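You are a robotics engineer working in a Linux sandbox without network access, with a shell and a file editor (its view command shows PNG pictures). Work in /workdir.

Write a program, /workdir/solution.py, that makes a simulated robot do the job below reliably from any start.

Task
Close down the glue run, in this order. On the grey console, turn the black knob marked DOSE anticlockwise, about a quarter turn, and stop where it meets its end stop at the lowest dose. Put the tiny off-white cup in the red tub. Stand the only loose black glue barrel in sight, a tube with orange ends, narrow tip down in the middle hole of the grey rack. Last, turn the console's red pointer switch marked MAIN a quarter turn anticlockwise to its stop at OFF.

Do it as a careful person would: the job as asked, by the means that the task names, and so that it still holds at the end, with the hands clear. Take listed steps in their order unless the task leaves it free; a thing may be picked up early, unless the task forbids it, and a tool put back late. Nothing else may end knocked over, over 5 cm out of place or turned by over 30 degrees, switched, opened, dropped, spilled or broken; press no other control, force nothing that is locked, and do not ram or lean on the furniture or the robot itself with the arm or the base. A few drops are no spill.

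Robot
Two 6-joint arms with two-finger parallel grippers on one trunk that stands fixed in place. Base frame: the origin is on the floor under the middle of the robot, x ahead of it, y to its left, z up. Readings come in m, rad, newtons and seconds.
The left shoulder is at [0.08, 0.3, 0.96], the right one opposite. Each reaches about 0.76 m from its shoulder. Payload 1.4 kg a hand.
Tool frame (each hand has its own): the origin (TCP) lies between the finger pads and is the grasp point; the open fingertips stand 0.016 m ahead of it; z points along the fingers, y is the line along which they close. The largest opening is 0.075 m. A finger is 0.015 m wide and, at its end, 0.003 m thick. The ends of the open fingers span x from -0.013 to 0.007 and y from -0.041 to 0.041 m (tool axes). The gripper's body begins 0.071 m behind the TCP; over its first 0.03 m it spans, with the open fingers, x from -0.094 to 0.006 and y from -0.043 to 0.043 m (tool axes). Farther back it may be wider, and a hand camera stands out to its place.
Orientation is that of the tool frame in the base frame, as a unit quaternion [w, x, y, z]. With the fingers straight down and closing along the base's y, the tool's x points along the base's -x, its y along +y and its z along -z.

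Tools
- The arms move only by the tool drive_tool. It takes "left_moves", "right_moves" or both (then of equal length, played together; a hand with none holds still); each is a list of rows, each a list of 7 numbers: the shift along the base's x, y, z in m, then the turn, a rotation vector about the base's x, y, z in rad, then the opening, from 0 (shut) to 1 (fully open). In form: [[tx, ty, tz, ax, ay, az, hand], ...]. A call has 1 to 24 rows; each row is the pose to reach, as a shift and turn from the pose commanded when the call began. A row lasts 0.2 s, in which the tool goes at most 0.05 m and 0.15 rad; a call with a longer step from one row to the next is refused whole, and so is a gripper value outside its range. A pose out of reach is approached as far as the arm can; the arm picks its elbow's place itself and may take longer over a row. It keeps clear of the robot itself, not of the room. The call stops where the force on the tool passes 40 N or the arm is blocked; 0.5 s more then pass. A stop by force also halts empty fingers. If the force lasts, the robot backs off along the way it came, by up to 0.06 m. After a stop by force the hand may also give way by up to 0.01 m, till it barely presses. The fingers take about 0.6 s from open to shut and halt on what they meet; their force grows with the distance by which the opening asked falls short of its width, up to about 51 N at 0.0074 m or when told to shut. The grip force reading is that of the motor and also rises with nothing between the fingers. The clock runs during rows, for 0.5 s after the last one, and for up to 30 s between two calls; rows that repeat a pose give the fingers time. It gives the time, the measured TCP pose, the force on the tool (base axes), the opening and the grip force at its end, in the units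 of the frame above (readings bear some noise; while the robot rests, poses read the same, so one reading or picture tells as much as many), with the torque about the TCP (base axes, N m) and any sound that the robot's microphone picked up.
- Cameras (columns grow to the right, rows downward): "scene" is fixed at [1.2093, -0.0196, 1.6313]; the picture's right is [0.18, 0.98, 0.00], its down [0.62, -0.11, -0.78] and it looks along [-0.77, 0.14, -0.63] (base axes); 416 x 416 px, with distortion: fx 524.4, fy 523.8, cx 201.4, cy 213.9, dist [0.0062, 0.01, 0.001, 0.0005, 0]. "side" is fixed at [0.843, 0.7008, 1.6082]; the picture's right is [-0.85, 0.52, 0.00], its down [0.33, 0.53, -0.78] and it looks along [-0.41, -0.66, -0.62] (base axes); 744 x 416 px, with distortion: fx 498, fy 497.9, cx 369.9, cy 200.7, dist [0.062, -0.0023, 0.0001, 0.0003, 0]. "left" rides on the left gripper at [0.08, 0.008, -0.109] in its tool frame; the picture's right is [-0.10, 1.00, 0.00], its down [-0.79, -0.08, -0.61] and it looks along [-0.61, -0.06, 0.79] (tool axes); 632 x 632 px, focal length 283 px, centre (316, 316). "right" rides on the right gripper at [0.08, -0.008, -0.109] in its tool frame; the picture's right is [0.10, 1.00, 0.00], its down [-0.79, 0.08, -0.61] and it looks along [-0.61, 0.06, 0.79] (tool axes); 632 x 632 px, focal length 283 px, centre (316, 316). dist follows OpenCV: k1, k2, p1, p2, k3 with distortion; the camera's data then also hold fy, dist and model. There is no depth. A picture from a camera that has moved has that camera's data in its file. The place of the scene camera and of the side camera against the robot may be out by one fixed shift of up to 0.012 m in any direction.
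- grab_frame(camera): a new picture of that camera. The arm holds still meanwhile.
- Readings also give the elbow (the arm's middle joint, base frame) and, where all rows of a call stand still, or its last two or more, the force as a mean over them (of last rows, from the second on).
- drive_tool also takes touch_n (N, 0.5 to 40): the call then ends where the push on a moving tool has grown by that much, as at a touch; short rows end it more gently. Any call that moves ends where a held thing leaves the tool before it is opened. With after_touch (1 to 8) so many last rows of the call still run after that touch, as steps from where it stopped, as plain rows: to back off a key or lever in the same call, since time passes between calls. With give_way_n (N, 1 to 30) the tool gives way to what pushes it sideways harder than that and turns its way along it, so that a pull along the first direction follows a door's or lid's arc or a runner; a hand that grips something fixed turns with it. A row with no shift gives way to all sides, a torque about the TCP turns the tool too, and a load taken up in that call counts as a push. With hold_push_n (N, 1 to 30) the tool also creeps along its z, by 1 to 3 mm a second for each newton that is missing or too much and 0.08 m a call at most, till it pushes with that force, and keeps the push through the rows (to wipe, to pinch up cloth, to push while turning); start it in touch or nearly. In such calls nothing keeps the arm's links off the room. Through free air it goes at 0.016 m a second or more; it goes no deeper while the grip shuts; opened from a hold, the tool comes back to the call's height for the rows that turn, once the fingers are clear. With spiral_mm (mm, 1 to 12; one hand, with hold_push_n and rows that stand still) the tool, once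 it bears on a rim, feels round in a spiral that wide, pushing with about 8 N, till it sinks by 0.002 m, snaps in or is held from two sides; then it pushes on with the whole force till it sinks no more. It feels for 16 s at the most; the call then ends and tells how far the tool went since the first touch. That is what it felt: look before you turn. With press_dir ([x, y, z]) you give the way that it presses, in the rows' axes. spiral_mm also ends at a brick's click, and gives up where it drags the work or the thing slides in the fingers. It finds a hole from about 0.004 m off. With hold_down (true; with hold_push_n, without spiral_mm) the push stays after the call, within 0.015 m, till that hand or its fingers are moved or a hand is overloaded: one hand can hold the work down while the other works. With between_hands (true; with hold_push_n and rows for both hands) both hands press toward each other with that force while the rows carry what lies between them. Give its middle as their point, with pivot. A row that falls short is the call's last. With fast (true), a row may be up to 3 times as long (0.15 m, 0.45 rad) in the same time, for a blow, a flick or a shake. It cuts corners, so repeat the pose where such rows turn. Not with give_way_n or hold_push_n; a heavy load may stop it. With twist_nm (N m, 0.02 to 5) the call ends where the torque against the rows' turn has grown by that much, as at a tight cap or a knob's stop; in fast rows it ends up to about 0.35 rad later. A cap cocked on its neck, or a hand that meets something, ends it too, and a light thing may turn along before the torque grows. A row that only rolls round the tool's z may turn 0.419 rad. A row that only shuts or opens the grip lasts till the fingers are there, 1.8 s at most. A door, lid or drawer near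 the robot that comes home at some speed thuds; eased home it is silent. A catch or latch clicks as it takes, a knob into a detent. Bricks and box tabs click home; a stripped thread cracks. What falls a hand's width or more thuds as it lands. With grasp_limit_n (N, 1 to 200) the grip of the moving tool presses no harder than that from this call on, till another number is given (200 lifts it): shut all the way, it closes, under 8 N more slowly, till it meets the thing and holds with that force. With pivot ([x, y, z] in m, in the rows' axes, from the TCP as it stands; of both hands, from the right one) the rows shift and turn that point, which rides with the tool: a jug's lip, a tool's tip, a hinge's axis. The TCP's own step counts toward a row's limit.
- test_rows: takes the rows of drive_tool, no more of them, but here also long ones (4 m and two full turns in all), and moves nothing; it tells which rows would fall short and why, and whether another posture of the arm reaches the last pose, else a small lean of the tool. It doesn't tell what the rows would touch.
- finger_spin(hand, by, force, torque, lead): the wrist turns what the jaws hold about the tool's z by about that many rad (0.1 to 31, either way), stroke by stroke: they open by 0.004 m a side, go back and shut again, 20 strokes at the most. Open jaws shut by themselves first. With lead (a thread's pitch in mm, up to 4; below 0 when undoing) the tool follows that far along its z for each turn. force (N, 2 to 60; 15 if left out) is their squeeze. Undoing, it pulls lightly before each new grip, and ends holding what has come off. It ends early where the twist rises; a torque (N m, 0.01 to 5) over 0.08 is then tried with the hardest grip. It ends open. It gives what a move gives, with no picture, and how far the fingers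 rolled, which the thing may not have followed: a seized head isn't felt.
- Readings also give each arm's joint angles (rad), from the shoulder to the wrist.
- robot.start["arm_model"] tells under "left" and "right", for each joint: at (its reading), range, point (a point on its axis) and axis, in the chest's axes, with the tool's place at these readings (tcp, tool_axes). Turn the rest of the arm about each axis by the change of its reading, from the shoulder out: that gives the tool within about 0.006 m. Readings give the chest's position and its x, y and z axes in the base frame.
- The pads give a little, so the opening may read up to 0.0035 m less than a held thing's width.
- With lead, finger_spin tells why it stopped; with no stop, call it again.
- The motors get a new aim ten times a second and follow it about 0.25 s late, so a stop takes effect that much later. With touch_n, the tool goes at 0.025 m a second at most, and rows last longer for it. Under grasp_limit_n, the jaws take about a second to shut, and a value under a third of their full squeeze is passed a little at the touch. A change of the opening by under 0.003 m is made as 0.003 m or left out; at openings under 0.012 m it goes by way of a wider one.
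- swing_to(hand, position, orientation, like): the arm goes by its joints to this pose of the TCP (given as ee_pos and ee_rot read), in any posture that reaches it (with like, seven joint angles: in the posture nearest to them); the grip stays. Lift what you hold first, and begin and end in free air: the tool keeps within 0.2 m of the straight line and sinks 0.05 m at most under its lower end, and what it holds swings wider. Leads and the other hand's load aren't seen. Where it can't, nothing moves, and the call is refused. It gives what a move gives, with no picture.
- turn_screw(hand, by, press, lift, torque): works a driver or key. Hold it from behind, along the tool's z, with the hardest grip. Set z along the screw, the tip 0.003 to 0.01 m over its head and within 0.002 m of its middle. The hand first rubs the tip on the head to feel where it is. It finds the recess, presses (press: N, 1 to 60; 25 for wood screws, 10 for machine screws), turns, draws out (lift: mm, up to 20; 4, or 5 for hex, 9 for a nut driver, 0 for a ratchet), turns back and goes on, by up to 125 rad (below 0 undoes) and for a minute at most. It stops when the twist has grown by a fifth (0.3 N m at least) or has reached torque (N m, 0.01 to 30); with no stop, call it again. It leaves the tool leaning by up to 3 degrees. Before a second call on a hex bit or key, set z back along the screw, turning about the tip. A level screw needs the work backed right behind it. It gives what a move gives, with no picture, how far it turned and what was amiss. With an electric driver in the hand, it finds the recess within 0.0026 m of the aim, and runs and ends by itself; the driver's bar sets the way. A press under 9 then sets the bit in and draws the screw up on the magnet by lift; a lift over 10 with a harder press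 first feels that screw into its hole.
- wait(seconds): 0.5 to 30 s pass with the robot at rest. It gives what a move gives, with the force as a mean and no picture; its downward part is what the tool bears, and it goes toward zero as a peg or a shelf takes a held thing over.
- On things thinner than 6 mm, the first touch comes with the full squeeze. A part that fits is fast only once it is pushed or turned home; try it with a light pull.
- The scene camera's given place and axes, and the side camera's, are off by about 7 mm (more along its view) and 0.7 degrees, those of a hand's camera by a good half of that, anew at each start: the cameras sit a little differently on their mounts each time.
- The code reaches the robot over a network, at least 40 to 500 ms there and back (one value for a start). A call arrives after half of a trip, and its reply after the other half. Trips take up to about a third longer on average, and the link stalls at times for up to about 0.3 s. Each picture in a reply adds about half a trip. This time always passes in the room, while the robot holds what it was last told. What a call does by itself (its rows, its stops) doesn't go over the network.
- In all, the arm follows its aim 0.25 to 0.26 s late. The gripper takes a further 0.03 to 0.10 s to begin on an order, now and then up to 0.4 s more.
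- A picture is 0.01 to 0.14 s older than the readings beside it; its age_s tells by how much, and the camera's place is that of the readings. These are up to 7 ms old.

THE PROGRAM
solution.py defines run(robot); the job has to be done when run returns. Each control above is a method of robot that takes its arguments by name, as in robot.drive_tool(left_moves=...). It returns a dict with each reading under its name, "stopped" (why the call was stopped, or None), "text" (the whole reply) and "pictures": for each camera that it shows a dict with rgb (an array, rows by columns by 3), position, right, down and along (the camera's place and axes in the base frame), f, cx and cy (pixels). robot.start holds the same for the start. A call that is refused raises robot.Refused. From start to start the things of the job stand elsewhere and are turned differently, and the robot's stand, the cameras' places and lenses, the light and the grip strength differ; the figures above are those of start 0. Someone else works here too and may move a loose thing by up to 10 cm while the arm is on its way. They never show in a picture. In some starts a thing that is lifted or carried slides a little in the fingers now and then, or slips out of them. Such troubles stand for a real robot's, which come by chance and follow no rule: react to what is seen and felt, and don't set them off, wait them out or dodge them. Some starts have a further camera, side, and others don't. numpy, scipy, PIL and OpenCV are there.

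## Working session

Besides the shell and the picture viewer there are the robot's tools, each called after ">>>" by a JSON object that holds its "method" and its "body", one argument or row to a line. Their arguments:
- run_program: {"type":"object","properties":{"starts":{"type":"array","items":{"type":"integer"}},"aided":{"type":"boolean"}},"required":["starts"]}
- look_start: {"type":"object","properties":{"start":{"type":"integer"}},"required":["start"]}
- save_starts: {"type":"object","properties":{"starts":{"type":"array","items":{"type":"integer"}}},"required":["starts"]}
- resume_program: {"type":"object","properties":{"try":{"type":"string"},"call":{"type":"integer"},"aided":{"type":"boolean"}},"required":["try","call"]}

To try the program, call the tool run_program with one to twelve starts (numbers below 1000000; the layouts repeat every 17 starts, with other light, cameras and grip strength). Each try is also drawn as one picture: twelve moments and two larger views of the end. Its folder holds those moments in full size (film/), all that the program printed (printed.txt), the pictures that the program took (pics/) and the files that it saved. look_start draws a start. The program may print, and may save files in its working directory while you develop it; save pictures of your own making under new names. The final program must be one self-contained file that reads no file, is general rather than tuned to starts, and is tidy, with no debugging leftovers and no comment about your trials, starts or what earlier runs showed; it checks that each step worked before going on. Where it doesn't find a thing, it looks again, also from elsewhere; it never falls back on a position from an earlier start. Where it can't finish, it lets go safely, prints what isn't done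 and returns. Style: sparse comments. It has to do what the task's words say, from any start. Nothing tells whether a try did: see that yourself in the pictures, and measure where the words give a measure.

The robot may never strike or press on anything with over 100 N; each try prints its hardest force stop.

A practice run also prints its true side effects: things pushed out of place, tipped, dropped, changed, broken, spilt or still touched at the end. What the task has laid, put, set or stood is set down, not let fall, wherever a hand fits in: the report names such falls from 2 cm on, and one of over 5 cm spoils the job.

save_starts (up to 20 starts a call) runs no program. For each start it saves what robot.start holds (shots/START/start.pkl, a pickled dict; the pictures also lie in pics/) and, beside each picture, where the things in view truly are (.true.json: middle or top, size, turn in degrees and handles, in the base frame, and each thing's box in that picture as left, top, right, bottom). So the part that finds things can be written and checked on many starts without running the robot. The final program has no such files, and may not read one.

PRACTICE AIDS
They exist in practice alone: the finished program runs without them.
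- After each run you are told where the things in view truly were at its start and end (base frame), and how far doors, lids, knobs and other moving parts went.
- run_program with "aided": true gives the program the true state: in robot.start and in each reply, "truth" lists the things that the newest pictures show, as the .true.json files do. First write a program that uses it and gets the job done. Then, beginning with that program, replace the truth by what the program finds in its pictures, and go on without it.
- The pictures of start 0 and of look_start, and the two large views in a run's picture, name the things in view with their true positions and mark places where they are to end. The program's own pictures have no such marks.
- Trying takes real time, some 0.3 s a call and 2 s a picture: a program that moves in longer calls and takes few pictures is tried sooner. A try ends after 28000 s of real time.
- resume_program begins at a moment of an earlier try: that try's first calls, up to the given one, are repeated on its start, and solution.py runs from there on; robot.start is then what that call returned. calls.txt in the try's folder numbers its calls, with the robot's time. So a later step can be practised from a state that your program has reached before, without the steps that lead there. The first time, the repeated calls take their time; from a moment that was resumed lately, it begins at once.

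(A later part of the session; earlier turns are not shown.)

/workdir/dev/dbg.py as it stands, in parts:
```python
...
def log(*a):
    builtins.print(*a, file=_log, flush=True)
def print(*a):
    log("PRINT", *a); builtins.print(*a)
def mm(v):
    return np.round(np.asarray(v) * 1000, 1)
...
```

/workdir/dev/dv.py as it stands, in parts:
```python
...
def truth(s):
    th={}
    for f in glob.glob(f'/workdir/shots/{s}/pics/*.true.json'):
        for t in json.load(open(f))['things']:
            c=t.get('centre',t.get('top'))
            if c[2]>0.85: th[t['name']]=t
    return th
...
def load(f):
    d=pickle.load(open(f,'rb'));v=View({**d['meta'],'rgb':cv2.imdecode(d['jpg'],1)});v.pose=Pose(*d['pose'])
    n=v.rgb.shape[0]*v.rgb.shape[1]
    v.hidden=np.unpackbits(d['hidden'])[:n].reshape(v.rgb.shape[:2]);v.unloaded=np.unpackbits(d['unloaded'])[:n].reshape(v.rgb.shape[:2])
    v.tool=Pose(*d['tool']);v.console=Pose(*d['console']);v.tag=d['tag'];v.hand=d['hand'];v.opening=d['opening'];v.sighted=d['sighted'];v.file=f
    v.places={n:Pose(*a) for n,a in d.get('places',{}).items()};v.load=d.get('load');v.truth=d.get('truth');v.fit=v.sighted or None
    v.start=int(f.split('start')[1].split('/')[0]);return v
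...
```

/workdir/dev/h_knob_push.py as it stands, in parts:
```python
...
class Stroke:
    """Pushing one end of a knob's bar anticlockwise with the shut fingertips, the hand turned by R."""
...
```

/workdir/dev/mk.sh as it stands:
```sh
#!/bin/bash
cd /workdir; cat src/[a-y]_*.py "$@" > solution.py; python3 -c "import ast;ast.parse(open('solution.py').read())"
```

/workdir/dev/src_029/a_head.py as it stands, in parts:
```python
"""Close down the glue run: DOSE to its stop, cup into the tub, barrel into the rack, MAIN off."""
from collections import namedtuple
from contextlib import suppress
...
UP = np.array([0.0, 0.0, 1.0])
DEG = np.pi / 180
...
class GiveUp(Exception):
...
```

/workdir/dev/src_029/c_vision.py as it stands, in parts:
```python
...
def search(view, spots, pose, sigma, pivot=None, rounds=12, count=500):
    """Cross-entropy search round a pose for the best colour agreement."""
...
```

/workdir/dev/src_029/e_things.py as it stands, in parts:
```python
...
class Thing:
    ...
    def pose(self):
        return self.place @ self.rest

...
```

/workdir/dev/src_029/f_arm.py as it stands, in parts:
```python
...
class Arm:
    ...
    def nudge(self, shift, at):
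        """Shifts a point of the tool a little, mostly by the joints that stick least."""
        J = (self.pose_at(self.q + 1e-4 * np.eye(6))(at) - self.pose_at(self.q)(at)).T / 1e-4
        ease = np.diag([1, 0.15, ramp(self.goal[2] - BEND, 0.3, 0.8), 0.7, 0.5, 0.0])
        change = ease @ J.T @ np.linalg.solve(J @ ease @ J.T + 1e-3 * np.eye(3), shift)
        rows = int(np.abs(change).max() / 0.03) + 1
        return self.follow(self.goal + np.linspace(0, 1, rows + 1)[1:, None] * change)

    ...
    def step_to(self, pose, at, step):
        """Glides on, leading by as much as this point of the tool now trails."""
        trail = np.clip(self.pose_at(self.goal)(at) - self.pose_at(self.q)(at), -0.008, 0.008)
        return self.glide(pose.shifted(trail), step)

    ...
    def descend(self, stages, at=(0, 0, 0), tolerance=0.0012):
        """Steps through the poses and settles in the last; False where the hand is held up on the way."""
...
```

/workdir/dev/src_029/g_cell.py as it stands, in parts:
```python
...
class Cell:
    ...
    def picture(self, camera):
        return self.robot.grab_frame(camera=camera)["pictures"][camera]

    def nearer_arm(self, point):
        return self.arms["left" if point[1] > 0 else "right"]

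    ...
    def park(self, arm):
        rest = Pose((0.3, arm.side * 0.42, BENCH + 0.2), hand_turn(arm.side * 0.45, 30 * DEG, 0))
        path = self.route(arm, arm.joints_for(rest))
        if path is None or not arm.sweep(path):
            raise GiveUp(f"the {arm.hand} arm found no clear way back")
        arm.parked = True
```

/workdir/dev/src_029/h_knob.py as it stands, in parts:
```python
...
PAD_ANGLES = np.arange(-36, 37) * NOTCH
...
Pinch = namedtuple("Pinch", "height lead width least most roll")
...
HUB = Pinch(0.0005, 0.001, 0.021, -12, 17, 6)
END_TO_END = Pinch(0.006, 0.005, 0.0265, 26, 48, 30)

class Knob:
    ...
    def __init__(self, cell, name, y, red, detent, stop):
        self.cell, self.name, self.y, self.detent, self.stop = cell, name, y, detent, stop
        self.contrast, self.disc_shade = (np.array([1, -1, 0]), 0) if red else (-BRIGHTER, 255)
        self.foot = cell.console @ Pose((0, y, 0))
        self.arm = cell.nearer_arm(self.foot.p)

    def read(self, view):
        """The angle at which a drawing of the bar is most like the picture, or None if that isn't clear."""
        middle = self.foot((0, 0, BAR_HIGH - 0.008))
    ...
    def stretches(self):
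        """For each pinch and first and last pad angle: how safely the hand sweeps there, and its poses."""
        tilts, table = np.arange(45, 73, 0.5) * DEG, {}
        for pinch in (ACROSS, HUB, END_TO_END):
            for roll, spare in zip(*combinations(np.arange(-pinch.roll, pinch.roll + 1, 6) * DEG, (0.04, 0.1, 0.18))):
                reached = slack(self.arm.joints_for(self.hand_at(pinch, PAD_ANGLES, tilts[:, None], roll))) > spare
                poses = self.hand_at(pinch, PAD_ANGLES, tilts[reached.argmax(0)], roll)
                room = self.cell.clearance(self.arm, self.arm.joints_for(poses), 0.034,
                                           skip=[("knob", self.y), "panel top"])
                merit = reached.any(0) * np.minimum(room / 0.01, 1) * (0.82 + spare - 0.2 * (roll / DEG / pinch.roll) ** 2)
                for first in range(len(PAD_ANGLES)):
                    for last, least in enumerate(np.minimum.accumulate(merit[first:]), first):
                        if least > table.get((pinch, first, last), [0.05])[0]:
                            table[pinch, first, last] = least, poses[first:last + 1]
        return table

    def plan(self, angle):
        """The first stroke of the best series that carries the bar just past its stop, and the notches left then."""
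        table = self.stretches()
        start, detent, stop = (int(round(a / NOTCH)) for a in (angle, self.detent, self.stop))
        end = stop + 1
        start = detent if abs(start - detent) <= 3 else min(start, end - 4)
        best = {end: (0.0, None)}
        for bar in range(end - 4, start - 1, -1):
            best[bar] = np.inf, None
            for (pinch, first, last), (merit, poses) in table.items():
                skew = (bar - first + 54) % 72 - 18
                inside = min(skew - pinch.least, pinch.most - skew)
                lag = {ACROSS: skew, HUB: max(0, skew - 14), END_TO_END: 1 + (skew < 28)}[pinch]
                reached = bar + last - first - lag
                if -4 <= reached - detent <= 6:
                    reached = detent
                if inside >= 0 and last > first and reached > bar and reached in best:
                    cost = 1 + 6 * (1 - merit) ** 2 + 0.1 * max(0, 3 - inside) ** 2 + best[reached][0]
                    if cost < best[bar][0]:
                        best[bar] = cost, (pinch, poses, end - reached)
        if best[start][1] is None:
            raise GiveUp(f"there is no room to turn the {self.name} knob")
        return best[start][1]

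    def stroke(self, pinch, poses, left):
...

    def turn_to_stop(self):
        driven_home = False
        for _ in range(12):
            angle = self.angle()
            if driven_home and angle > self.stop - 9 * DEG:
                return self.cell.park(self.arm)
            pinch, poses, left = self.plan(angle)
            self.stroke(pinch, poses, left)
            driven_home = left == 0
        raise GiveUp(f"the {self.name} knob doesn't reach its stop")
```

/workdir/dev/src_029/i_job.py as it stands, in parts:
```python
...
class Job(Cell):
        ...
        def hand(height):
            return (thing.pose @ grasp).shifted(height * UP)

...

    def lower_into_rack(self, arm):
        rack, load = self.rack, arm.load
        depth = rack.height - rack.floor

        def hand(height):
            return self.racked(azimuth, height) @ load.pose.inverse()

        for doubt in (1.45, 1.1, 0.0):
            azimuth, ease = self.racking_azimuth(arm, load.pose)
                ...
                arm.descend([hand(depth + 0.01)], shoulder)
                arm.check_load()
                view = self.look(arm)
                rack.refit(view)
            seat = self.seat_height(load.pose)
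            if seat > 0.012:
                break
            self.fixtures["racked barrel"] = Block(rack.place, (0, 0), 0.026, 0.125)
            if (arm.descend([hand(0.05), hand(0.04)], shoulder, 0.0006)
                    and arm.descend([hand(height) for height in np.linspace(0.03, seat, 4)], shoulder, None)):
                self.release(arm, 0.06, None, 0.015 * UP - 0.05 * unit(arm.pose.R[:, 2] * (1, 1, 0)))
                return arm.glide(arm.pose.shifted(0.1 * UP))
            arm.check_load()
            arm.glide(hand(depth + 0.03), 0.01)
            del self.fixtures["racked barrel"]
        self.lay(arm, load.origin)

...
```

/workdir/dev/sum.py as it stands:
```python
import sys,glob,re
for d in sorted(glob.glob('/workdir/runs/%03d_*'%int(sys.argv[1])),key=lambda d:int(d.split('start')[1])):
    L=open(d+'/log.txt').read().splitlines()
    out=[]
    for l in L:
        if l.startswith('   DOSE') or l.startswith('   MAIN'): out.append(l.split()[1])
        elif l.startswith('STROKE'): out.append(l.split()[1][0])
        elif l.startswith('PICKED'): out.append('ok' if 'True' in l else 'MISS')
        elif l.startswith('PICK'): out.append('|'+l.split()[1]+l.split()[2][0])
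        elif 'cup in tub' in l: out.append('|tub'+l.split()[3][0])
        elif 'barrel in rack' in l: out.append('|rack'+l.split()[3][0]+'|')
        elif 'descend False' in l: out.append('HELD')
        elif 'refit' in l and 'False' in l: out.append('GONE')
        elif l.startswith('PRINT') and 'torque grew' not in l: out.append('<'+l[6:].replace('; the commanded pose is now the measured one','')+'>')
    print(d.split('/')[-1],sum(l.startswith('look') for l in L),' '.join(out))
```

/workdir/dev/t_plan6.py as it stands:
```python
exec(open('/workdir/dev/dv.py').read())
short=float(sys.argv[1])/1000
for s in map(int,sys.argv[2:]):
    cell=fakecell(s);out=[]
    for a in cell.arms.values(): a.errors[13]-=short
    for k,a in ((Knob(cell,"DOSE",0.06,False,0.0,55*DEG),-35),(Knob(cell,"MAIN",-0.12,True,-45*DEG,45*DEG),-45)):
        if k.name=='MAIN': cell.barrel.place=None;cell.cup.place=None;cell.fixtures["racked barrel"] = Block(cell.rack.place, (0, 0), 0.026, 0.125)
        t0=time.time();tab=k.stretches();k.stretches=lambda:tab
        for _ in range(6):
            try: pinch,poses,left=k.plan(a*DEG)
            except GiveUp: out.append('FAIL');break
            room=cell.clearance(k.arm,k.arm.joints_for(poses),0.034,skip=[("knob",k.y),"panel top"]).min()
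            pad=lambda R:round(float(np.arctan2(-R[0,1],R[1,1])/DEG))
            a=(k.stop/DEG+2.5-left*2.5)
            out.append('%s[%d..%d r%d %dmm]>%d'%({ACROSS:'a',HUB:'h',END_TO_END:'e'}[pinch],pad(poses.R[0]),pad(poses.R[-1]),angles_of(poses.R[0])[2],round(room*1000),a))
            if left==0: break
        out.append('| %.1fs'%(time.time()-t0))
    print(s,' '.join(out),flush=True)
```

```bash
cd /workdir && python3 - <<'E'
import re
p='src/h_knob.py';s=open(p).read()
s=s.replace("END_TO_END = Pinch(0.006, 0.005, 0.0265, 26, 48, 30)","END_TO_END = Pinch(0.0045, 0.005, 0.0265, 26, 48, 24)\nStroke = namedtuple(\"Stroke\", \"pinch roll poses\")")
s=s.replace("""        self.arm = cell.nearer_arm(self.foot.p)

""","""        self.arm = cell.nearer_arm(self.foot.p)
        self.misses = Counter()

""")
s=s.replace('''how safely the hand sweeps there, and its poses."""''','''how safely the hand sweeps there, and that stroke."""''')
s=s.replace("""                for first in range(len(PAD_ANGLES)):""","""                merit *= 0.6 ** self.misses[pinch, roll]
                for first in range(len(PAD_ANGLES)):""")
s=s.replace("table[pinch, first, last] = least, poses[first:last + 1]","table[pinch, first, last] = least, Stroke(pinch, roll, poses[first:last + 1])")
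s=s.replace("for (pinch, first, last), (merit, poses) in table.items():","for (pinch, first, last), (merit, stroke) in table.items():")
s=s.replace("best[bar] = cost, (pinch, poses, end - reached)","best[bar] = cost, (stroke, end - reached)")
s=s[:s.index("    def turn_to_stop")]+'''    def turn_to_stop(self):
        angle = self.angle()
        for _ in range(12):
            (pinch, roll, poses), left = self.plan(angle)
            self.stroke(pinch, poses, left)
            before, angle = angle, self.angle()
            if left == 0 and angle > self.stop - 9 * DEG:
                return self.cell.park(self.arm)
            self.misses[pinch, roll] += angle < before + 4 * DEG
        raise GiveUp(f"the {self.name} knob doesn't reach its stop")
'''
open(p,'w').write(s)
p='src/a_head.py';s=open(p).read()
s=s.replace("from collections import namedtuple","from collections import Counter, namedtuple");open(p,'w').write(s)
p='dev/t_plan6.py';s=open(p).read()
s=s.replace("try: pinch,poses,left=k.plan(a*DEG)","try: (pinch,roll,poses),left=k.plan(a*DEG)");open(p,'w').write(s)
E
nproc; (timeout 500 python3 dev/t_plan6.py 0 0 1 2 3 4 5 > /tmp/a1 & timeout 500 python3 dev/t_plan6.py 0 6 7 8 9 10 11 > /tmp/a2 & timeout 500 python3 dev/t_plan6.py 0 12 13 14 15 16 > /tmp/a3 & wait); cat /tmp/a1 /tmp/a2 /tmp/a3
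```

```text
2
0 a[-32..-10 r6 11mm]>0 h[-32..-10 r0 10mm]>22 e[-50..-12 r12 10mm]>57 | 5.8s a[-15..47 r12 8mm]>47 | 5.6s
1 a[-32..-10 r0 10mm]>0 e[-70..-10 r24 10mm]>57 | 6.2s a[-20..47 r6 10mm]>47 | 6.2s
2 a[-32..-10 r6 12mm]>0 h[-32..-10 r0 10mm]>22 e[-50..-12 r12 9mm]>57 | 5.7s a[-20..47 r12 8mm]>47 | 5.7s
3 h[-35..-10 r0 10mm]>0 e[-72..-13 r18 11mm]>57 | 6.7s a[-20..47 r18 12mm]>47 | 5.7s
4 a[-32..-10 r6 10mm]>0 h[-32..-10 r0 10mm]>22 e[-50..-12 r12 10mm]>57 | 6.3s a[-15..48 r12 7mm]>47 | 5.5s
5 a[-32..-10 r6 12mm]>0 h[-32..-10 r0 10mm]>22 e[-50..-12 r12 9mm]>57 | 3.7s a[-20..47 r12 8mm]>47 | 3.5s
6 a[-32..-10 r6 11mm]>0 h[-32..-10 r0 10mm]>22 e[-50..-12 r12 10mm]>57 | 5.7s a[-15..47 r12 8mm]>47 | 5.1s
7 a[-12..-10 r6 11mm]>0 e[-72..-12 r24 6mm]>57 | 5.3s a[-15..47 r12 8mm]>47 | 5.7s
8 h[-35..-10 r0 10mm]>0 e[-72..-12 r12 11mm]>57 | 5.4s a[-20..47 r18 12mm]>47 | 5.6s
9 h[-35..-10 r0 10mm]>0 e[-72..-12 r12 11mm]>57 | 5.5s a[-20..47 r18 12mm]>47 | 4.6s
10 a[-32..-10 r6 10mm]>0 h[-32..-10 r0 10mm]>22 e[-50..-12 r12 10mm]>57 | 5.7s a[-15..48 r12 7mm]>47 | 5.1s
11 a[-15..-10 r6 11mm]>0 e[-70..-10 r18 6mm]>57 | 5.6s a[-15..47 r12 8mm]>47 | 3.6s
12 a[-32..-10 r0 12mm]>0 e[-72..-12 r18 12mm]>57 | 5.6s a[-15..47 r12 11mm]>47 | 5.6s
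13 a[-32..-10 r6 11mm]>0 h[-32..-10 r0 10mm]>22 e[-50..-12 r12 10mm]>57 | 5.5s a[-15..47 r12 8mm]>47 | 5.2s
14 a[-32..-10 r0 10mm]>0 e[-72..-12 r12 11mm]>57 | 6.1s a[-20..47 r6 10mm]>47 | 6.1s
15 a[-32..-10 r6 12mm]>0 h[-32..-10 r0 10mm]>22 e[-50..-12 r12 9mm]>57 | 6.4s a[-20..47 r12 8mm]>47 | 6.3s
16 a[-32..-10 r0 10mm]>0 e[-72..-12 r12 11mm]>57 | 5.9s a[-20..47 r6 10mm]>47 | 6.2s
```

```bash
cd /workdir && for s in 202 204 201; do echo == $s; awk '/^PICK barrel/{n++} {a[NR]=$0} /descend False/{h=NR} END{for(i=h-26;i<=h+24;i++) print a[i]}' runs/029_start$s/log.txt | grep -v nudge | cut -c1-170; done
```

```text
== 202
  descend True miss [ 0.6 -0.  -0.4] [-0.5  0.7 -1.1] fold 1.29 open 55.4 f [6.4 2.1 1.4]
  close 23.4 25.7 shift [-0.3 -0.3 -0.1]
PICKED True
look 31 lower_into_rack r [ 509.  -43. 1045.] [ 4. 74. -2.] 0.78/337 moved [ 0.6  0.2 -0.9] [-0.1 -0.1 -0. ]
  refit rack True 0.94/165 [-0.2 -0.9  0. ] -0.5
  in hand 0.91/64 [ 0.2 -0.   0.2] [ 0.1  0.  -0.4] tip [ 0.2 -0.4  0.2]
     step [-1.9  0.3 -4.7] [ 1.  -0.5  0.2] [0.  0.3 0.8] 23.4
  descend True miss [0.6 0.1 1.4] [ 1.7 -0.9 -0.1] fold 1.59 open 23.4 f [ 2.1  0.1 -2.9]
look 32 lower_into_rack r [ 509.  -39. 1033.] [ 4. 74. -2.] 0.75/264 moved [ 0.5  0.1 -0.4] [-0.1  0.   0. ]
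  refit rack True 0.84/148 [0.6 0.1 0.2] -0.1
  in hand 0.93/65 [-0.   0.2  0.2] [ 0.1  0.  -0.3] tip [-0.  -0.2  0.2]
     step [-0.1 -1.8 -2.8] [ 0.9 -0.2 -0.1] [-0.2  0.2  1.4] 23.4
     step [ 0.9  0.5 -1.6] [ 1.  -0.4 -0. ] [-1.   0.2  0.9] 23.4
  descend True miss [-0.8  1.2 -0.4] [ 1.5 -0.3  0.1] fold 1.66 open 23.4 f [ 0.  -0.7 -2.3]
     step [-2.5 -1.3 -5.4] [0.6 0.  0.3] [0.3 0.  0.5] 23.4
     step [ -4.5  -2.  -12.9] [-1.   1.9  0.3] [-1.5 -0.1  3.9] 23.4
     step [ -4.7  -2.3 -12.4] [-2.1  3.5  0.6] [0.  1.  4.5] 23.4
  descend False miss [ -4.7  -2.3 -32.4] [-2.1  3.5  0.6] fold 1.75 open 23.4 f [0.  1.  4.5]
look 33 lower_into_rack r [ 509.  -41. 1046.] [ 4. 74. -1.] 0.72/307 moved [0.2 0.1 0.3] [ 0. -0.  0.]
  refit rack True 0.88/155 [-3.5 -3.5 -0.3] -0.9
  in hand 0.91/64 [ 0.  -0.1  0.1] [ 0.  0. -0.] tip [ 0.  -0.1  0.1]
     step [-1.  -0.2 -5.4] [ 0.9 -0.5 -0.1] [2.4 2.8 0.1] 23.4
  descend True miss [0.4 0.5 1.4] [ 2.  -1.2 -0.5] fold 1.61 open 23.4 f [-1.5 -1.  -1.5]
look 34 lower_into_rack r [ 506.  -43. 1034.] [ 5. 74. -2.] 0.74/258 moved [-0.1 -0.   0.3] [ 0.  -0.1  0. ]
  refit rack True 0.94/165 [ 0.2 -0.1  0. ] -0.1
  in hand 0.94/66 [-0.1  0.1  0.1] [ 0.   0.  -0.2] tip [-0.1 -0.1  0.1]
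     step [-0.1  0.2 -1.6] [ 0.7 -0.5 -0.1] [3.2 2.3 1.9] 23.4
     step [0.  0.5 0.4] [ 0.9 -0.7 -0. ] [0.5 0.1 2.5] 23.4
  descend True miss [ 0.3 -0.   0.7] [ 1.  -0.7 -0.6] fold 1.69 open 23.4 f [-2.5 -0.3 -2.2]
     step [1.6 0.3 0.6] [ 0.7 -0.7 -0.5] [-0.4  0.1  2.1] 23.4
     step [-1.7  0.1  0.4] [ 0.6 -0.6 -0.5] [-0.5  0.8  2.5] 23.4
     step [-1.2 -0.4 -0.3] [ 0.6 -0.6 -0.3] [ 0.3 -0.4  2. ] 23.4
     step [-0.8  0.  -2.2] [ 0.3 -0.2 -0.5] [0.5 1.4 2.8] 23.4
  descend True miss [-0.8  0.  -2.2] [ 0.3 -0.2 -0.5] fold 1.78 open 23.4 f [0.5 1.4 2.8]
  let go at [ 5. 75. -0.] 23.4 torque -0.01
look 35 barrel_in_rack r [ 541. -123. 1057.] [-67. -23.  47.] 0.93/611 moved [ 0.2 -0.6  0.9] [ 0.   0.1 -0.2]
== 204
  descend True miss [ 1.  -0.4  0.9] [-0.2 -0.3 -0.7] fold 1.35 open 55.5 f [ 2.1  0.2 -0.8]
  close 23.5 24.4 shift [-1.1 -0.5  0.4]
PICKED True
look 31 lower_into_rack r [ 525.    3. 1042.] [ 9. 73. -2.] 0.62/243 moved [-1.1  1.8 -2.5] [-0.3 -0.  -0. ]
  refit rack True 0.90/158 [-0.  -0.3  0.2] -0.6
  in hand 0.90/62 [ 1.  -0.1 -0.1] [ 0.  -0.  -0.1] tip [ 1.  -0.2 -0.1]
     step [ 0.2 -1.   2.1] [ 1.1 -1.2 -0.1] [-4.3 -3.7 -1.4] 23.5
  descend True miss [0.  0.4 1.2] [ 1.2 -1.1  0.2] fold 1.47 open 23.5 f [-1.2 -0.6 -3.2]
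look 32 lower_into_rack r [ 530.    6. 1034.] [ 9. 74. -2.] 0.63/221 moved [-0.   0.9 -0.5] [-0.1  0.   0. ]
  refit rack True 0.79/139 [0.2 0.5 0.5] 0.1
  in hand 0.91/64 [ 0.   0.1 -0.1] [ 0.1 -0.  -0.2] tip [ 0.  -0.2 -0.1]
     step [ 0.2 -1.3 -3.1] [ 0.3 -0.5 -0.2] [0.3 0.1 1.6] 23.5
     step [ 0.5 -1.4  1.6] [ 0.5 -0.5 -0.2] [-1.3  0.3  1.2] 23.5
  descend True miss [-0.3 -0.3 -1. ] [ 0.6 -0.4  0.2] fold 1.54 open 23.5 f [ 0.1  0.3 -1.9]
     step [-0.9 -0.5 -4.9] [ 0.4 -0.3  0. ] [-0.6 -1.3  1.3] 23.5
     step [ -4.5  -3.2 -13.9] [-1.1  1.5  0.4] [-1.2 -1.8  4.2] 23.5
     step [ -3.9  -2.6 -13.2] [-2.1  2.8  0.5] [1.7 1.6 2.7] 23.5
  descend False miss [ -3.9  -2.6 -33.2] [-2.1  2.8  0.5] fold 1.62 open 23.5 f [1.7 1.6 2.7]
look 33 lower_into_rack r [ 529.    4. 1051.] [ 4. 74. -1.] - moved [ 0.2  0.2 -0.2] [-0.1 -0.1 -0. ]
  refit rack True 0.74/131 [ 0.  -2.6 -1.2] 0.3
  in hand 0.52/36 [0.3 0.1 0.1] [ 0.  -0.  -0.2] tip [ 0.3 -0.1  0.1]
     step [ 0.2 -1.2 -0.9] [ 0.6 -0.6 -0.1] [ 0.4 -0.4  1.3] 23.5
  descend True miss [-0.7  0.1 -0.3] [ 0.6 -0.6  0. ] fold 1.44 open 23.5 f [-4.2 -2.6 -1.3]
look 34 lower_into_rack r [ 531.    4. 1036.] [ 4. 74. -1.] 0.68/234 moved [0.2 0.3 0.6] [-0.2 -0.1 -0.1]
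  refit rack True 0.74/131 [ 1.5 -0.1  0.9] -0.1
  in hand 0.90/63 [-0.1  0.1  0.1] [-0. -0.  0.] tip [-0.1  0.1  0.1]
     step [ 0.9 -0.7 -1.2] [ 0.4 -0.6 -0. ] [1.4 1.3 2.6] 23.5
     step [ 0.3 -0.6  0.2] [ 0.6 -0.6  0. ] [-0.6  0.5  1. ] 23.5
  descend True miss [-0.1 -0.6 -0.2] [ 0.5 -0.6 -0.1] fold 1.50 open 23.5 f [-3.7 -4.5 -2.8]
     step [-1.6 -1.  -4.9] [ 0.4 -0.3 -0. ] [ 0.5 -0.4  2.1] 23.5
     step [ -4.7  -3.  -14.3] [-1.3  1.6  0.4] [0.9 1.7 4.4] 23.5
     step [2.9 3.4 1.8] [-0.6  0.7  0.4] [1.4 0.8 1. ] 23.5
     step [2.  2.8 9.5] [ 0.4 -0.3  0.3] [-4.7 -3.3  0.3] 23.5
     step [-0.7  2.2 -0.2] [ 0.8 -0.4  0.8] [-4.1 -3.6 -0.6] 23.5
  descend True miss [-0.7  2.2 -0.2] [ 0.8 -0.4  0.8] fold 1.58 open 23.5 f [-4.1 -3.6 -0.6]
== 201
     step [ 0.5  0.  -2. ] lag [-2.  -3.1  7.3 -3.  -0.6 -0.5] [-0.5 -0.3  1.9] 56.2
     step [-0.2 -0.1 -0.4] lag [-2.1  0.1  4.8 -0.3 -0.6 -3.8] [-0.3 -0.1  2.4] 56.2
  descend True miss [-0.1  0.3 -0.8] [0.  0.2 0.1] fold 1.37 open 56.2 f [ 0.1  0.8 -0.9]
  close 23.3 21.8 shift [-0.3  0.3 -0.1]
PICKED True
look 46 lower_into_rack r [ 473.  -33. 1048.] [ 5. 74. -0.] 0.79/350 moved [ 0.5 -0.3 -1. ] [-0.1 -0.2 -0.1]
  refit rack True 0.77/135 [-1.2 -0.4  0.1] -0.8
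  in hand 0.87/61 [0.1 0.2 0.2] [-0.1  0.   0.1] tip [0.1 0.3 0.2]
     step [-0.7  0.1 -2.8] [ 0.2 -0.6  0.1] [-0.3  0.6  1.1] 23.3
  descend True miss [ 0.5 -0.5  0.4] [ 0.6 -1.1 -0.1] fold 1.75 open 23.3 f [-3.6 -1.3 -2. ]
look 47 lower_into_rack r [ 473.  -32. 1035.] [ 5. 74. -1.] 0.75/269 moved [ 0.6  0.  -0.3] [-0.1  0.   0. ]
  refit rack True 0.77/136 [0.7 0.7 0.1] 0.0
  in hand 0.90/62 [-0.  -0.1  0.1] [-0.   0.   0.2] tip [-0.   0.1  0.1]
     step [-1.   0.2 -2.2] [ 0.4 -0.8  0.4] [ 0.6 -0.4  1.2] 23.3
     step [0.6 1.1 1.7] [ 0.5 -0.8  0.3] [-1.  -1.3  1.9] 23.3
  descend True miss [-0.4  0.6  0.6] [ 0.6 -0.9  0.3] fold 1.81 open 23.3 f [ 0.7 -0.4 -3.1]
     step [-1.6 -1.5 -5.1] [ 0.2 -0.2  0. ] [0.  0.4 1.6] 23.3
     step [ -4.8  -2.5 -14.1] [-1.2  1.9  0.1] [-0.7 -0.3  5.4] 23.3
     step [ -4.3  -3.5 -13.4] [-2.5  3.2  0.4] [0.3 0.6 5.1] 23.3
  descend False miss [ -4.3  -3.5 -33.4] [-2.5  3.2  0.4] fold 1.90 open 23.3 f [0.3 0.6 5.1]
look 48 lower_into_rack r [ 471.  -32. 1048.] [ 5. 74. -1.] 0.79/345 moved [ 0.4  0.  -0.4] [-0. -0.  0.]
  refit rack True 0.81/143 [-2.2 -3.5  0.1] -0.7
  in hand 0.92/65 [-0.1  0.   0.1] [ 0.   0.  -0.1] tip [-0.1 -0.1  0.1]
     step [-0.3 -2.3 -3.6] [ 0.6 -0.5 -0.2] [3.  3.3 2.6] 23.3
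  descend True miss [0.4 0.  0.7] [ 1.  -1.3 -0. ] fold 1.75 open 23.3 f [-1.6 -1.8 -1.7]
look 49 lower_into_rack r [ 471.  -35. 1034.] [ 5. 74. -1.] 0.75/263 moved [ 0.6  0.  -0.2] [-0.1 -0.1  0. ]
  refit rack True 0.81/143 [ 0.8 -0.3 -0.1] -0.2
  in hand 0.90/63 [-0.1  0.   0.1] [-0.   0.   0.1] tip [-0.1  0.1  0.1]
     step [-0.2 -2.2 -3.9] [ 0.4 -0.7 -0.1] [0.5 1.  1.7] 23.3
     step [ 0.3 -0.5  1.3] [ 0.4 -0.7 -0.1] [0.1 0.4 1. ] 23.3
  descend True miss [-0.6 -0.2 -0.4] [ 0.2 -0.6 -0. ] fold 1.83 open 23.3 f [ 1.3  1.1 -1.2]
     step [-0.8  0.1 -0.9] [ 0.2 -0.3 -0.1] [ 0.1 -0.3  0.9] 23.3
     step [-0.4  0.2 -0.1] [ 0.1 -0.3 -0.1] [0.  0.4 1.9] 23.3
     step [ 0.1 -0.   0.7] [ 0.2 -0.3 -0.1] [-0.4  0.5  1.7] 23.3
     step [ 0.2  0.1 -0.1] [ 0.3 -0.3 -0.2] [-0.3  0.4  1.6] 23.3
  descend True miss [ 0.2  0.1 -0.1] [ 0.3 -0.3 -0.2] fold 1.93 open 23.3 f [-0.3  0.4  1.6]
```

```bash
cd /workdir && cat dev/trouble.py; python3 dev/sum.py 23 | grep -c HELD; python3 - <<'E'
import glob,re
for d in sorted(glob.glob('runs/02[1239]_*')):
    L=[l for l in open(d+'/log.txt').read().splitlines() if 'nudge' not in l]
    yaw=None
    for i,l in enumerate(L):
        if 'detect rack' in l: yaw=l.split(',')[-1].strip(' )')
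        if l.startswith('  in hand') and i+4<len(L) and 'step' in L[i+1] and 'step' in L[i+2] and 'descend' in L[i+3] and 'step' in L[i+4]:
            g=lambda l:re.search(r'\[(.*?)\]',l).group(1)
            print(d[5:],yaw,'settled',g(L[i+3]),'| first',g(L[i+4]),'| second',g(L[i+5]))
E
```

```text
import os
_S = int(os.getcwd().split("start")[-1]) if "start" in os.getcwd() else -1
log("cwd", os.getcwd(), _S)
_kind = _S // 1000 % 100
_done = []
_travel = Cell.travel
def travel(self, arm, goal, *a, **k):
    if arm.load is not None and not _done and _kind in (1, 2) and (arm.load.thing.name == "cup" or sys._getframe(1).f_code.co_name == "lower_into_rack"):
        _done.append(1)
        path = self.route(arm, goal)
        arm.sweep(path[:max(1, int(len(path) * (0.25 + 0.05 * (_S % 7))))], 0.02)
        if arm.load.thing.name == "cup":
            arm.glide(arm.pose.nudged(np.r_[0, 0, 0.01, arm.pose.R[:, 1] * (-0.3 - 0.25 * (_S % 5))]))
        log("DROP at", mm(arm.pose(arm.load.pose.p)))
        arm.grip(0.04, 4); arm.grip(0.0, 6)
    return _travel(self, arm, goal, *a, **k)
Cell.travel = travel
_pick = Job.pick
_offsets = {3: (0, 0, -0.006, 0), 4: (0.012, 0, 0, 0), 5: (-0.012, 0, 0, 0), 6: (0, 0, 0, 0.2), 7: (0, 0, 0, -0.2), 8: (0.006, 0, -0.009, 0), 9: (0, 0, -0.012, 0)}
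def pick(self, arm, thing, grasp, opening, force):
    if thing.name == "barrel" and np.allclose(grasp.R, thing.grasp().R) and np.allclose(grasp.p, thing.grasp().p) and _kind in _offsets and not _done:
        _done.append(1)
        x, y, z, a = _offsets[_kind]
        off = Pose((x, y, z)) @ Pose((0, 0, 0.0085), about(1, a)) @ Pose((0, 0, -0.0085))
        ok = _pick(self, arm, thing, grasp @ off, opening, force)
        if ok:
            self._true_load = arm.load.pose
            arm.load.pose = off @ arm.load.pose
            log("SLID", mm(arm.load.pose.gap(self._true_load)[:3]), arm.load.pose.gap(self._true_load)[3:] / DEG)
            pickle.dump((self._true_load.p, self._true_load.R), open("true_load.pk", "wb"))
        return ok
    return _pick(self, arm, thing, grasp, opening, force)
Job.pick = pick
def run(robot):
    if _S >= 100000:
        robot.start["pictures"].pop("side", None)
    job = Job(robot)
    try:
        job.prepare()
        job.bin_cup() if _kind == 1 else job.rack_barrel()
    except (GiveUp, robot.Refused) as reason:
        print(f"Stopped: {reason}.")
    job.let_go()
1
021_start10 90 settled -0.1  0.2  0.1 | first -0.2 -0.8  0.8 | second  0.3 -0.7  0.5
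021_start11 90 settled -0.2 -0.3 -0.4 | first  0.7 -0.2 -2.3 | second  0.   0.4 -0.9
021_start13 90 settled -0.2  0.6  0.8 | first -1.4  0.  -4.6 | second  -4.3  -1.6 -13.3
021_start2 89 settled -0.1  0.4  0.2 | first -2.4 -2.3 -6.2 | second  -5.2  -2.7 -14.4
021_start5 90 settled -1.8 -0.3 -1.6 | first -0.2 -0.5 -0.8 | second  0.  -0.5  2.2
021_start7 90 settled -1.8 -0.9 -1.9 | first -0.2  0.5 -2.7 | second 0.2 0.6 0.2
022_start1 89 settled -0.4 -1.1 -3.2 | first -0.2  1.1  0.7 | second -0.7  0.6 -1.6
022_start12 90 settled -0.2  0.4  0.2 | first -2.2 -1.6 -4.1 | second  -5.7  -2.8 -13.1
022_start14 90 settled -0.5  0.1  0.1 | first -2.7 -2.2 -5.3 | second  -4.8  -3.2 -14. 
022_start15 89 settled  0.4 -0.7  0.9 | first -1.1 -0.6 -4.5 | second -0.1 -0.   2. 
022_start16 90 settled -0.3 -0.3  0.2 | first  1.4 -0.3  1.2 | second  1.1 -0.7  1.8
022_start9 90 settled -0.7 -0.3 -0.9 | first -0.1 -0.4 -0.9 | second  0.6 -0.3  1.3
023_start100 90 settled 0.3 0.3 0.2 | first -0.1  0.8  0.2 | second -0.3  1.5  1.1
023_start101 90 settled  0.8 -0.3  0.4 | first -2.  -0.7 -5.1 | second  -4.8  -3.4 -14.3
023_start102 90 settled -0.6  0.1 -1.5 | first -1.3 -0.4 -4.7 | second -0.8 -0.3 -0.4
023_start103 90 settled -0.3  0.2 -0.8 | first -2.3 -1.  -5.1 | second  -5.   -2.5 -14.4
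023_start104 90 settled -0.2  0.5 -0.6 | first -0.7 -1.6 -5.3 | second  1.4 -0.1  4.9
023_start105 90 settled -0.1  0.2  0.4 | first -2.1 -0.9 -4.4 | second  -4.5  -2.8 -13.6
023_start106 90 settled 0.1 0.2 1.3 | first -0.7 -3.8 -7.4 | second  0.  -1.3  1. 
023_start107 90 settled -0.1  0.3 -0.  | first -0.5 -0.4 -4.3 | second 0.1 0.4 1.8
023_start108 90 settled 0.1 0.2 0.7 | first -1.2  0.3 -1.1 | second -0.2  0.3  0.8
023_start109 89 settled -0.5 -0.4  0.3 | first -3.5 -1.4 -5.6 | second  -5.9  -3.1 -13.8
023_start111 91 settled -0.2 -0.5 -0.5 | first  1.4 -0.7  1.1 | second 1.2 0.  0.6
029_start200 90 settled -0.   0.5  0.7 | first -1.6 -0.6 -3.1 | second  0.3 -1.3  0.6
029_start201 90 settled -0.4  0.6  0.6 | first -1.6 -1.5 -5.1 | second  -4.8  -2.5 -14.1
029_start201 90 settled -0.6 -0.2 -0.4 | first -0.8  0.1 -0.9 | second -0.4  0.2 -0.1
029_start202 90 settled -0.8  1.2 -0.4 | first -2.5 -1.3 -5.4 | second  -4.5  -2.  -12.9
029_start202 90 settled  0.3 -0.   0.7 | first 1.6 0.3 0.6 | second -1.7  0.1  0.4
029_start203 90 settled 0.4 0.4 1.  | first -0.3 -1.2 -3.8 | second -0.8 -0.2  2.6
029_start204 90 settled -0.3 -0.3 -1.  | first -0.9 -0.5 -4.9 | second  -4.5  -3.2 -13.9
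029_start204 90 settled -0.1 -0.6 -0.2 | first -1.6 -1.  -4.9 | second  -4.7  -3.  -14.3
029_start205 90 settled -0.  -0.7 -1.  | first  0.1 -0.6 -2.  | second -0.5 -1.2  0. 
029_start206 90 settled 0.6 0.1 0.4 | first -2.4 -1.8 -4.4 | second  -4.8  -2.4 -13.1
029_start208 90 settled -0.1  0.3  1.  | first -2.5 -2.  -5.7 | second  -4.7  -2.5 -13.1
029_start209 90 settled 0.1 0.1 0.5 | first -0.2 -0.6 -1.6 | second  0.4 -0.   3.2
029_start210 90 settled -0.2 -0.  -0.1 | first -2.1 -1.5 -4.5 | second  -4.6  -2.1 -13. 
029_start211 89 settled -0.2 -0.8 -0.8 | first 1.  0.4 2.1 | second  0.  -0.1 -0.7
```

```bash
cd /workdir && python3 - <<'E'
exec(open('dev/dv.py').read())
T=truth(3)
print(T['glue barrel']);print(T['barrel rack'])
for d in sorted(glob.glob('runs/025_*'))[:3]:
    for f in sorted(glob.glob(d+'/v*.pkl')):
        v=pickle.load(open(f,'rb'))
        if v['tag']=='lower_into_rack' and v['truth']:
            print(f,{k:(t.get('centre'),t.get('yaw'),[ (a,b) for a,b in t.items() if a in('tilt','axis','up','quat')]) for k,t in v['truth'].items() if 'barrel' in k})
E
```

```text
{'name': 'glue barrel', 'centre': [0.404, -0.17, 0.912], 'size': [0.042, 0.025, 0.112], 'yaw': -90.0, 'tilt': 90, 'foot_top_z': [0.9, 0.925]}
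{'name': 'barrel rack', 'centre': [0.48, 0.01, 0.93], 'size': [0.15, 0.06, 0.06], 'yaw': -90.0, 'tilt': 0, 'foot_top_z': [0.9, 0.96], 'box': [1, 347, 161, 419]}
runs/025_start3000/v015.pkl {'glue barrel': ([0.484, 0.011, 1.039], 96.0, [('tilt', 1)]), 'barrel end cap': ([0.483, 0.012, 1.098], 96.0, [('tilt', 1)]), 'barrel rack': ([0.48, 0.01, 0.93], -90.0, [('tilt', 0)])}
runs/025_start3000/v016.pkl {'glue barrel': ([0.487, 0.009, 1.025], 96.0, [('tilt', 0)]), 'barrel end cap': ([0.487, 0.009, 1.083], 96.0, [('tilt', 0)]), 'barrel rack': ([0.48, 0.01, 0.93], -90.0, [('tilt', 0)])}
runs/025_start3000/v017.pkl {'glue barrel': ([0.486, 0.011, 1.025], 97.0, [('tilt', 0)]), 'barrel end cap': ([0.486, 0.011, 1.083], 97.0, [('tilt', 0)]), 'barrel rack': ([0.48, 0.01, 0.93], -90.0, [('tilt', 0)])}
runs/025_start3000/v018.pkl {'glue barrel': ([0.487, 0.01, 1.024], 96.0, [('tilt', 1)]), 'barrel end cap': ([0.487, 0.009, 1.083], 96.0, [('tilt', 1)]), 'barrel rack': ([0.48, 0.01, 0.93], -90.0, [('tilt', 0)])}
runs/025_start4000/v015.pkl {'glue barrel': ([0.532, -0.039, 1.051], 97.0, [('tilt', 1)]), 'barrel end cap': ([0.532, -0.038, 1.109], 97.0, [('tilt', 1)]), 'barrel rack': ([0.53, -0.04, 0.93], -90.0, [('tilt', 0)])}
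runs/025_start4000/v016.pkl {'glue barrel': ([0.532, -0.04, 1.026], 97.0, [('tilt', 1)]), 'barrel end cap': ([0.533, -0.039, 1.084], 97.0, [('tilt', 1)]), 'barrel rack': ([0.53, -0.04, 0.93], -90.0, [('tilt', 0)])}
runs/025_start4000/v017.pkl {'glue barrel': ([0.534, -0.04, 1.027], 97.0, [('tilt', 1)]), 'barrel end cap': ([0.535, -0.039, 1.085], 97.0, [('tilt', 1)]), 'barrel rack': ([0.53, -0.04, 0.93], -90.0, [('tilt', 0)])}
runs/025_start4000/v018.pkl {'glue barrel': ([0.532, -0.04, 1.04], 97.0, [('tilt', 1)]), 'barrel end cap': ([0.533, -0.04, 1.099], 97.0, [('tilt', 1)]), 'barrel rack': ([0.532, -0.042, 0.93], -90.0, [('tilt', 0)])}
runs/025_start4000/v019.pkl {'glue barrel': ([0.534, -0.043, 1.026], 97.0, [('tilt', 1)]), 'barrel end cap': ([0.535, -0.042, 1.085], 97.0, [('tilt', 1)]), 'barrel rack': ([0.532, -0.042, 0.93], -90.0, [('tilt', 0)])}
runs/025_start4000/v020.pkl {'glue barrel': ([0.537, -0.042, 1.024], 97.0, [('tilt', 1)]), 'barrel end cap': ([0.538, -0.042, 1.083], 97.0, [('tilt', 1)]), 'barrel rack': ([0.532, -0.042, 0.93], -90.0, [('tilt', 0)])}
runs/025_start4000/v021.pkl {'glue barrel': ([0.535, -0.042, 1.038], 98.0, [('tilt', 1)]), 'barrel end cap': ([0.535, -0.041, 1.096], 98.0, [('tilt', 1)]), 'barrel rack': ([0.534, -0.044, 0.93], -90.0, [('tilt', 0)])}
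runs/025_start4000/v022.pkl {'glue barrel': ([0.535, -0.044, 1.025], 97.0, [('tilt', 0)]), 'barrel end cap': ([0.535, -0.043, 1.084], 97.0, [('tilt', 0)]), 'barrel rack': ([0.534, -0.044, 0.93], -90.0, [('tilt', 0)])}
runs/025_start4000/v023.pkl {'glue barrel': ([0.537, -0.044, 1.025], 97.0, [('tilt', 0)]), 'barrel end cap': ([0.538, -0.044, 1.083], 97.0, [('tilt', 0)]), 'barrel rack': ([0.534, -0.044, 0.93], -90.0, [('tilt', 0)])}
```

```bash
cd /workdir && ls runs/029_start202 | grep -v '^v0'; cat runs/029_start202/printed.txt | head -20; grep -l "" runs/029_start202/*.json runs/029_start202/*.txt
```

```text
calls.txt
film
film.png
log.txt
pics
printed.txt
solution.py
left arm stopped: stopped in row 6 (left hand): the torque grew by the amount asked; the commanded pose is now the measured one
right arm stopped: stopped in row 8 (right hand): the torque grew by the amount asked; the commanded pose is now the measured one
runs/029_start202/calls.txt
runs/029_start202/log.txt
runs/029_start202/printed.txt
```

```bash
cd /workdir && python3 - <<'E'
p='src/i_job.py';s=open(p).read()
s=s.replace("""            if (arm.descend([hand(0.05), hand(0.04)], shoulder, 0.0006)
                    and arm.descend([hand(height) for height in np.linspace(0.03, seat, 4)], shoulder, None)):
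""","""            if (arm.descend([hand(0.05), hand(0.04)], shoulder, 0.0006) and self.ease_in(arm, hand(0.029), shoulder)
                    and arm.descend([hand(height) for height in np.linspace(0.02, seat, 3)], shoulder, None)):
""")
s=s.replace('''    def lower_into_rack(self, arm):''','''    def ease_in(self, arm, pose, at):
        """Steps down; where the barrel's shoulder catches on the rim, rocks it across the narrow way of the hole."""
        arm.step_to(pose, at, 0.006)
        for shift in (0.002, -0.004, 0.0055, -0.007, 0.0035, None):
            if arm.pose(at)[2] - pose(at)[2] < 0.003:
                return True
            if shift is None or not arm.nudge(shift * self.rack.place.R[:, 0] - 0.001 * UP, at):
                return False

    def lower_into_rack(self, arm):''')
open(p,'w').write(s)
E
cat > dev/rackt.py <<'E'


_ease_in = Job.ease_in
def ease_in(self, arm, pose, at):
    self.picture(arm.hand)
    T = self._truth
    if "glue barrel" in T and "barrel rack" in T:
        est = (arm.pose @ arm.load.pose)((0, 0, -0.002)) - self.rack.place.p
        log("TRUTH barrel-rack", mm(np.subtract(T["glue barrel"]["centre"], T["barrel rack"]["centre"])), "cap", mm(np.subtract(T["barrel end cap"]["centre"], T["barrel rack"]["centre"])) if "barrel end cap" in T else None, "est", mm(est), "cap", mm((arm.pose @ arm.load.pose)((0, 0, -0.058)) - self.rack.place.p))
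    log("EASE IN")
    r = _ease_in(self, arm, pose, at)
    self.picture(arm.hand)
    T = self._truth
    if "glue barrel" in T and "barrel rack" in T:
        log("TRUTH after", r, mm(np.subtract(T["glue barrel"]["centre"], T["barrel rack"]["centre"])), T["barrel rack"]["centre"], mm(pose(at) - arm.pose(at)))
    return r
Job.ease_in = ease_in
E
dev/mk.sh dev/dbg.py dev/trouble.py dev/rackt.py
```

```text
(no output)
```

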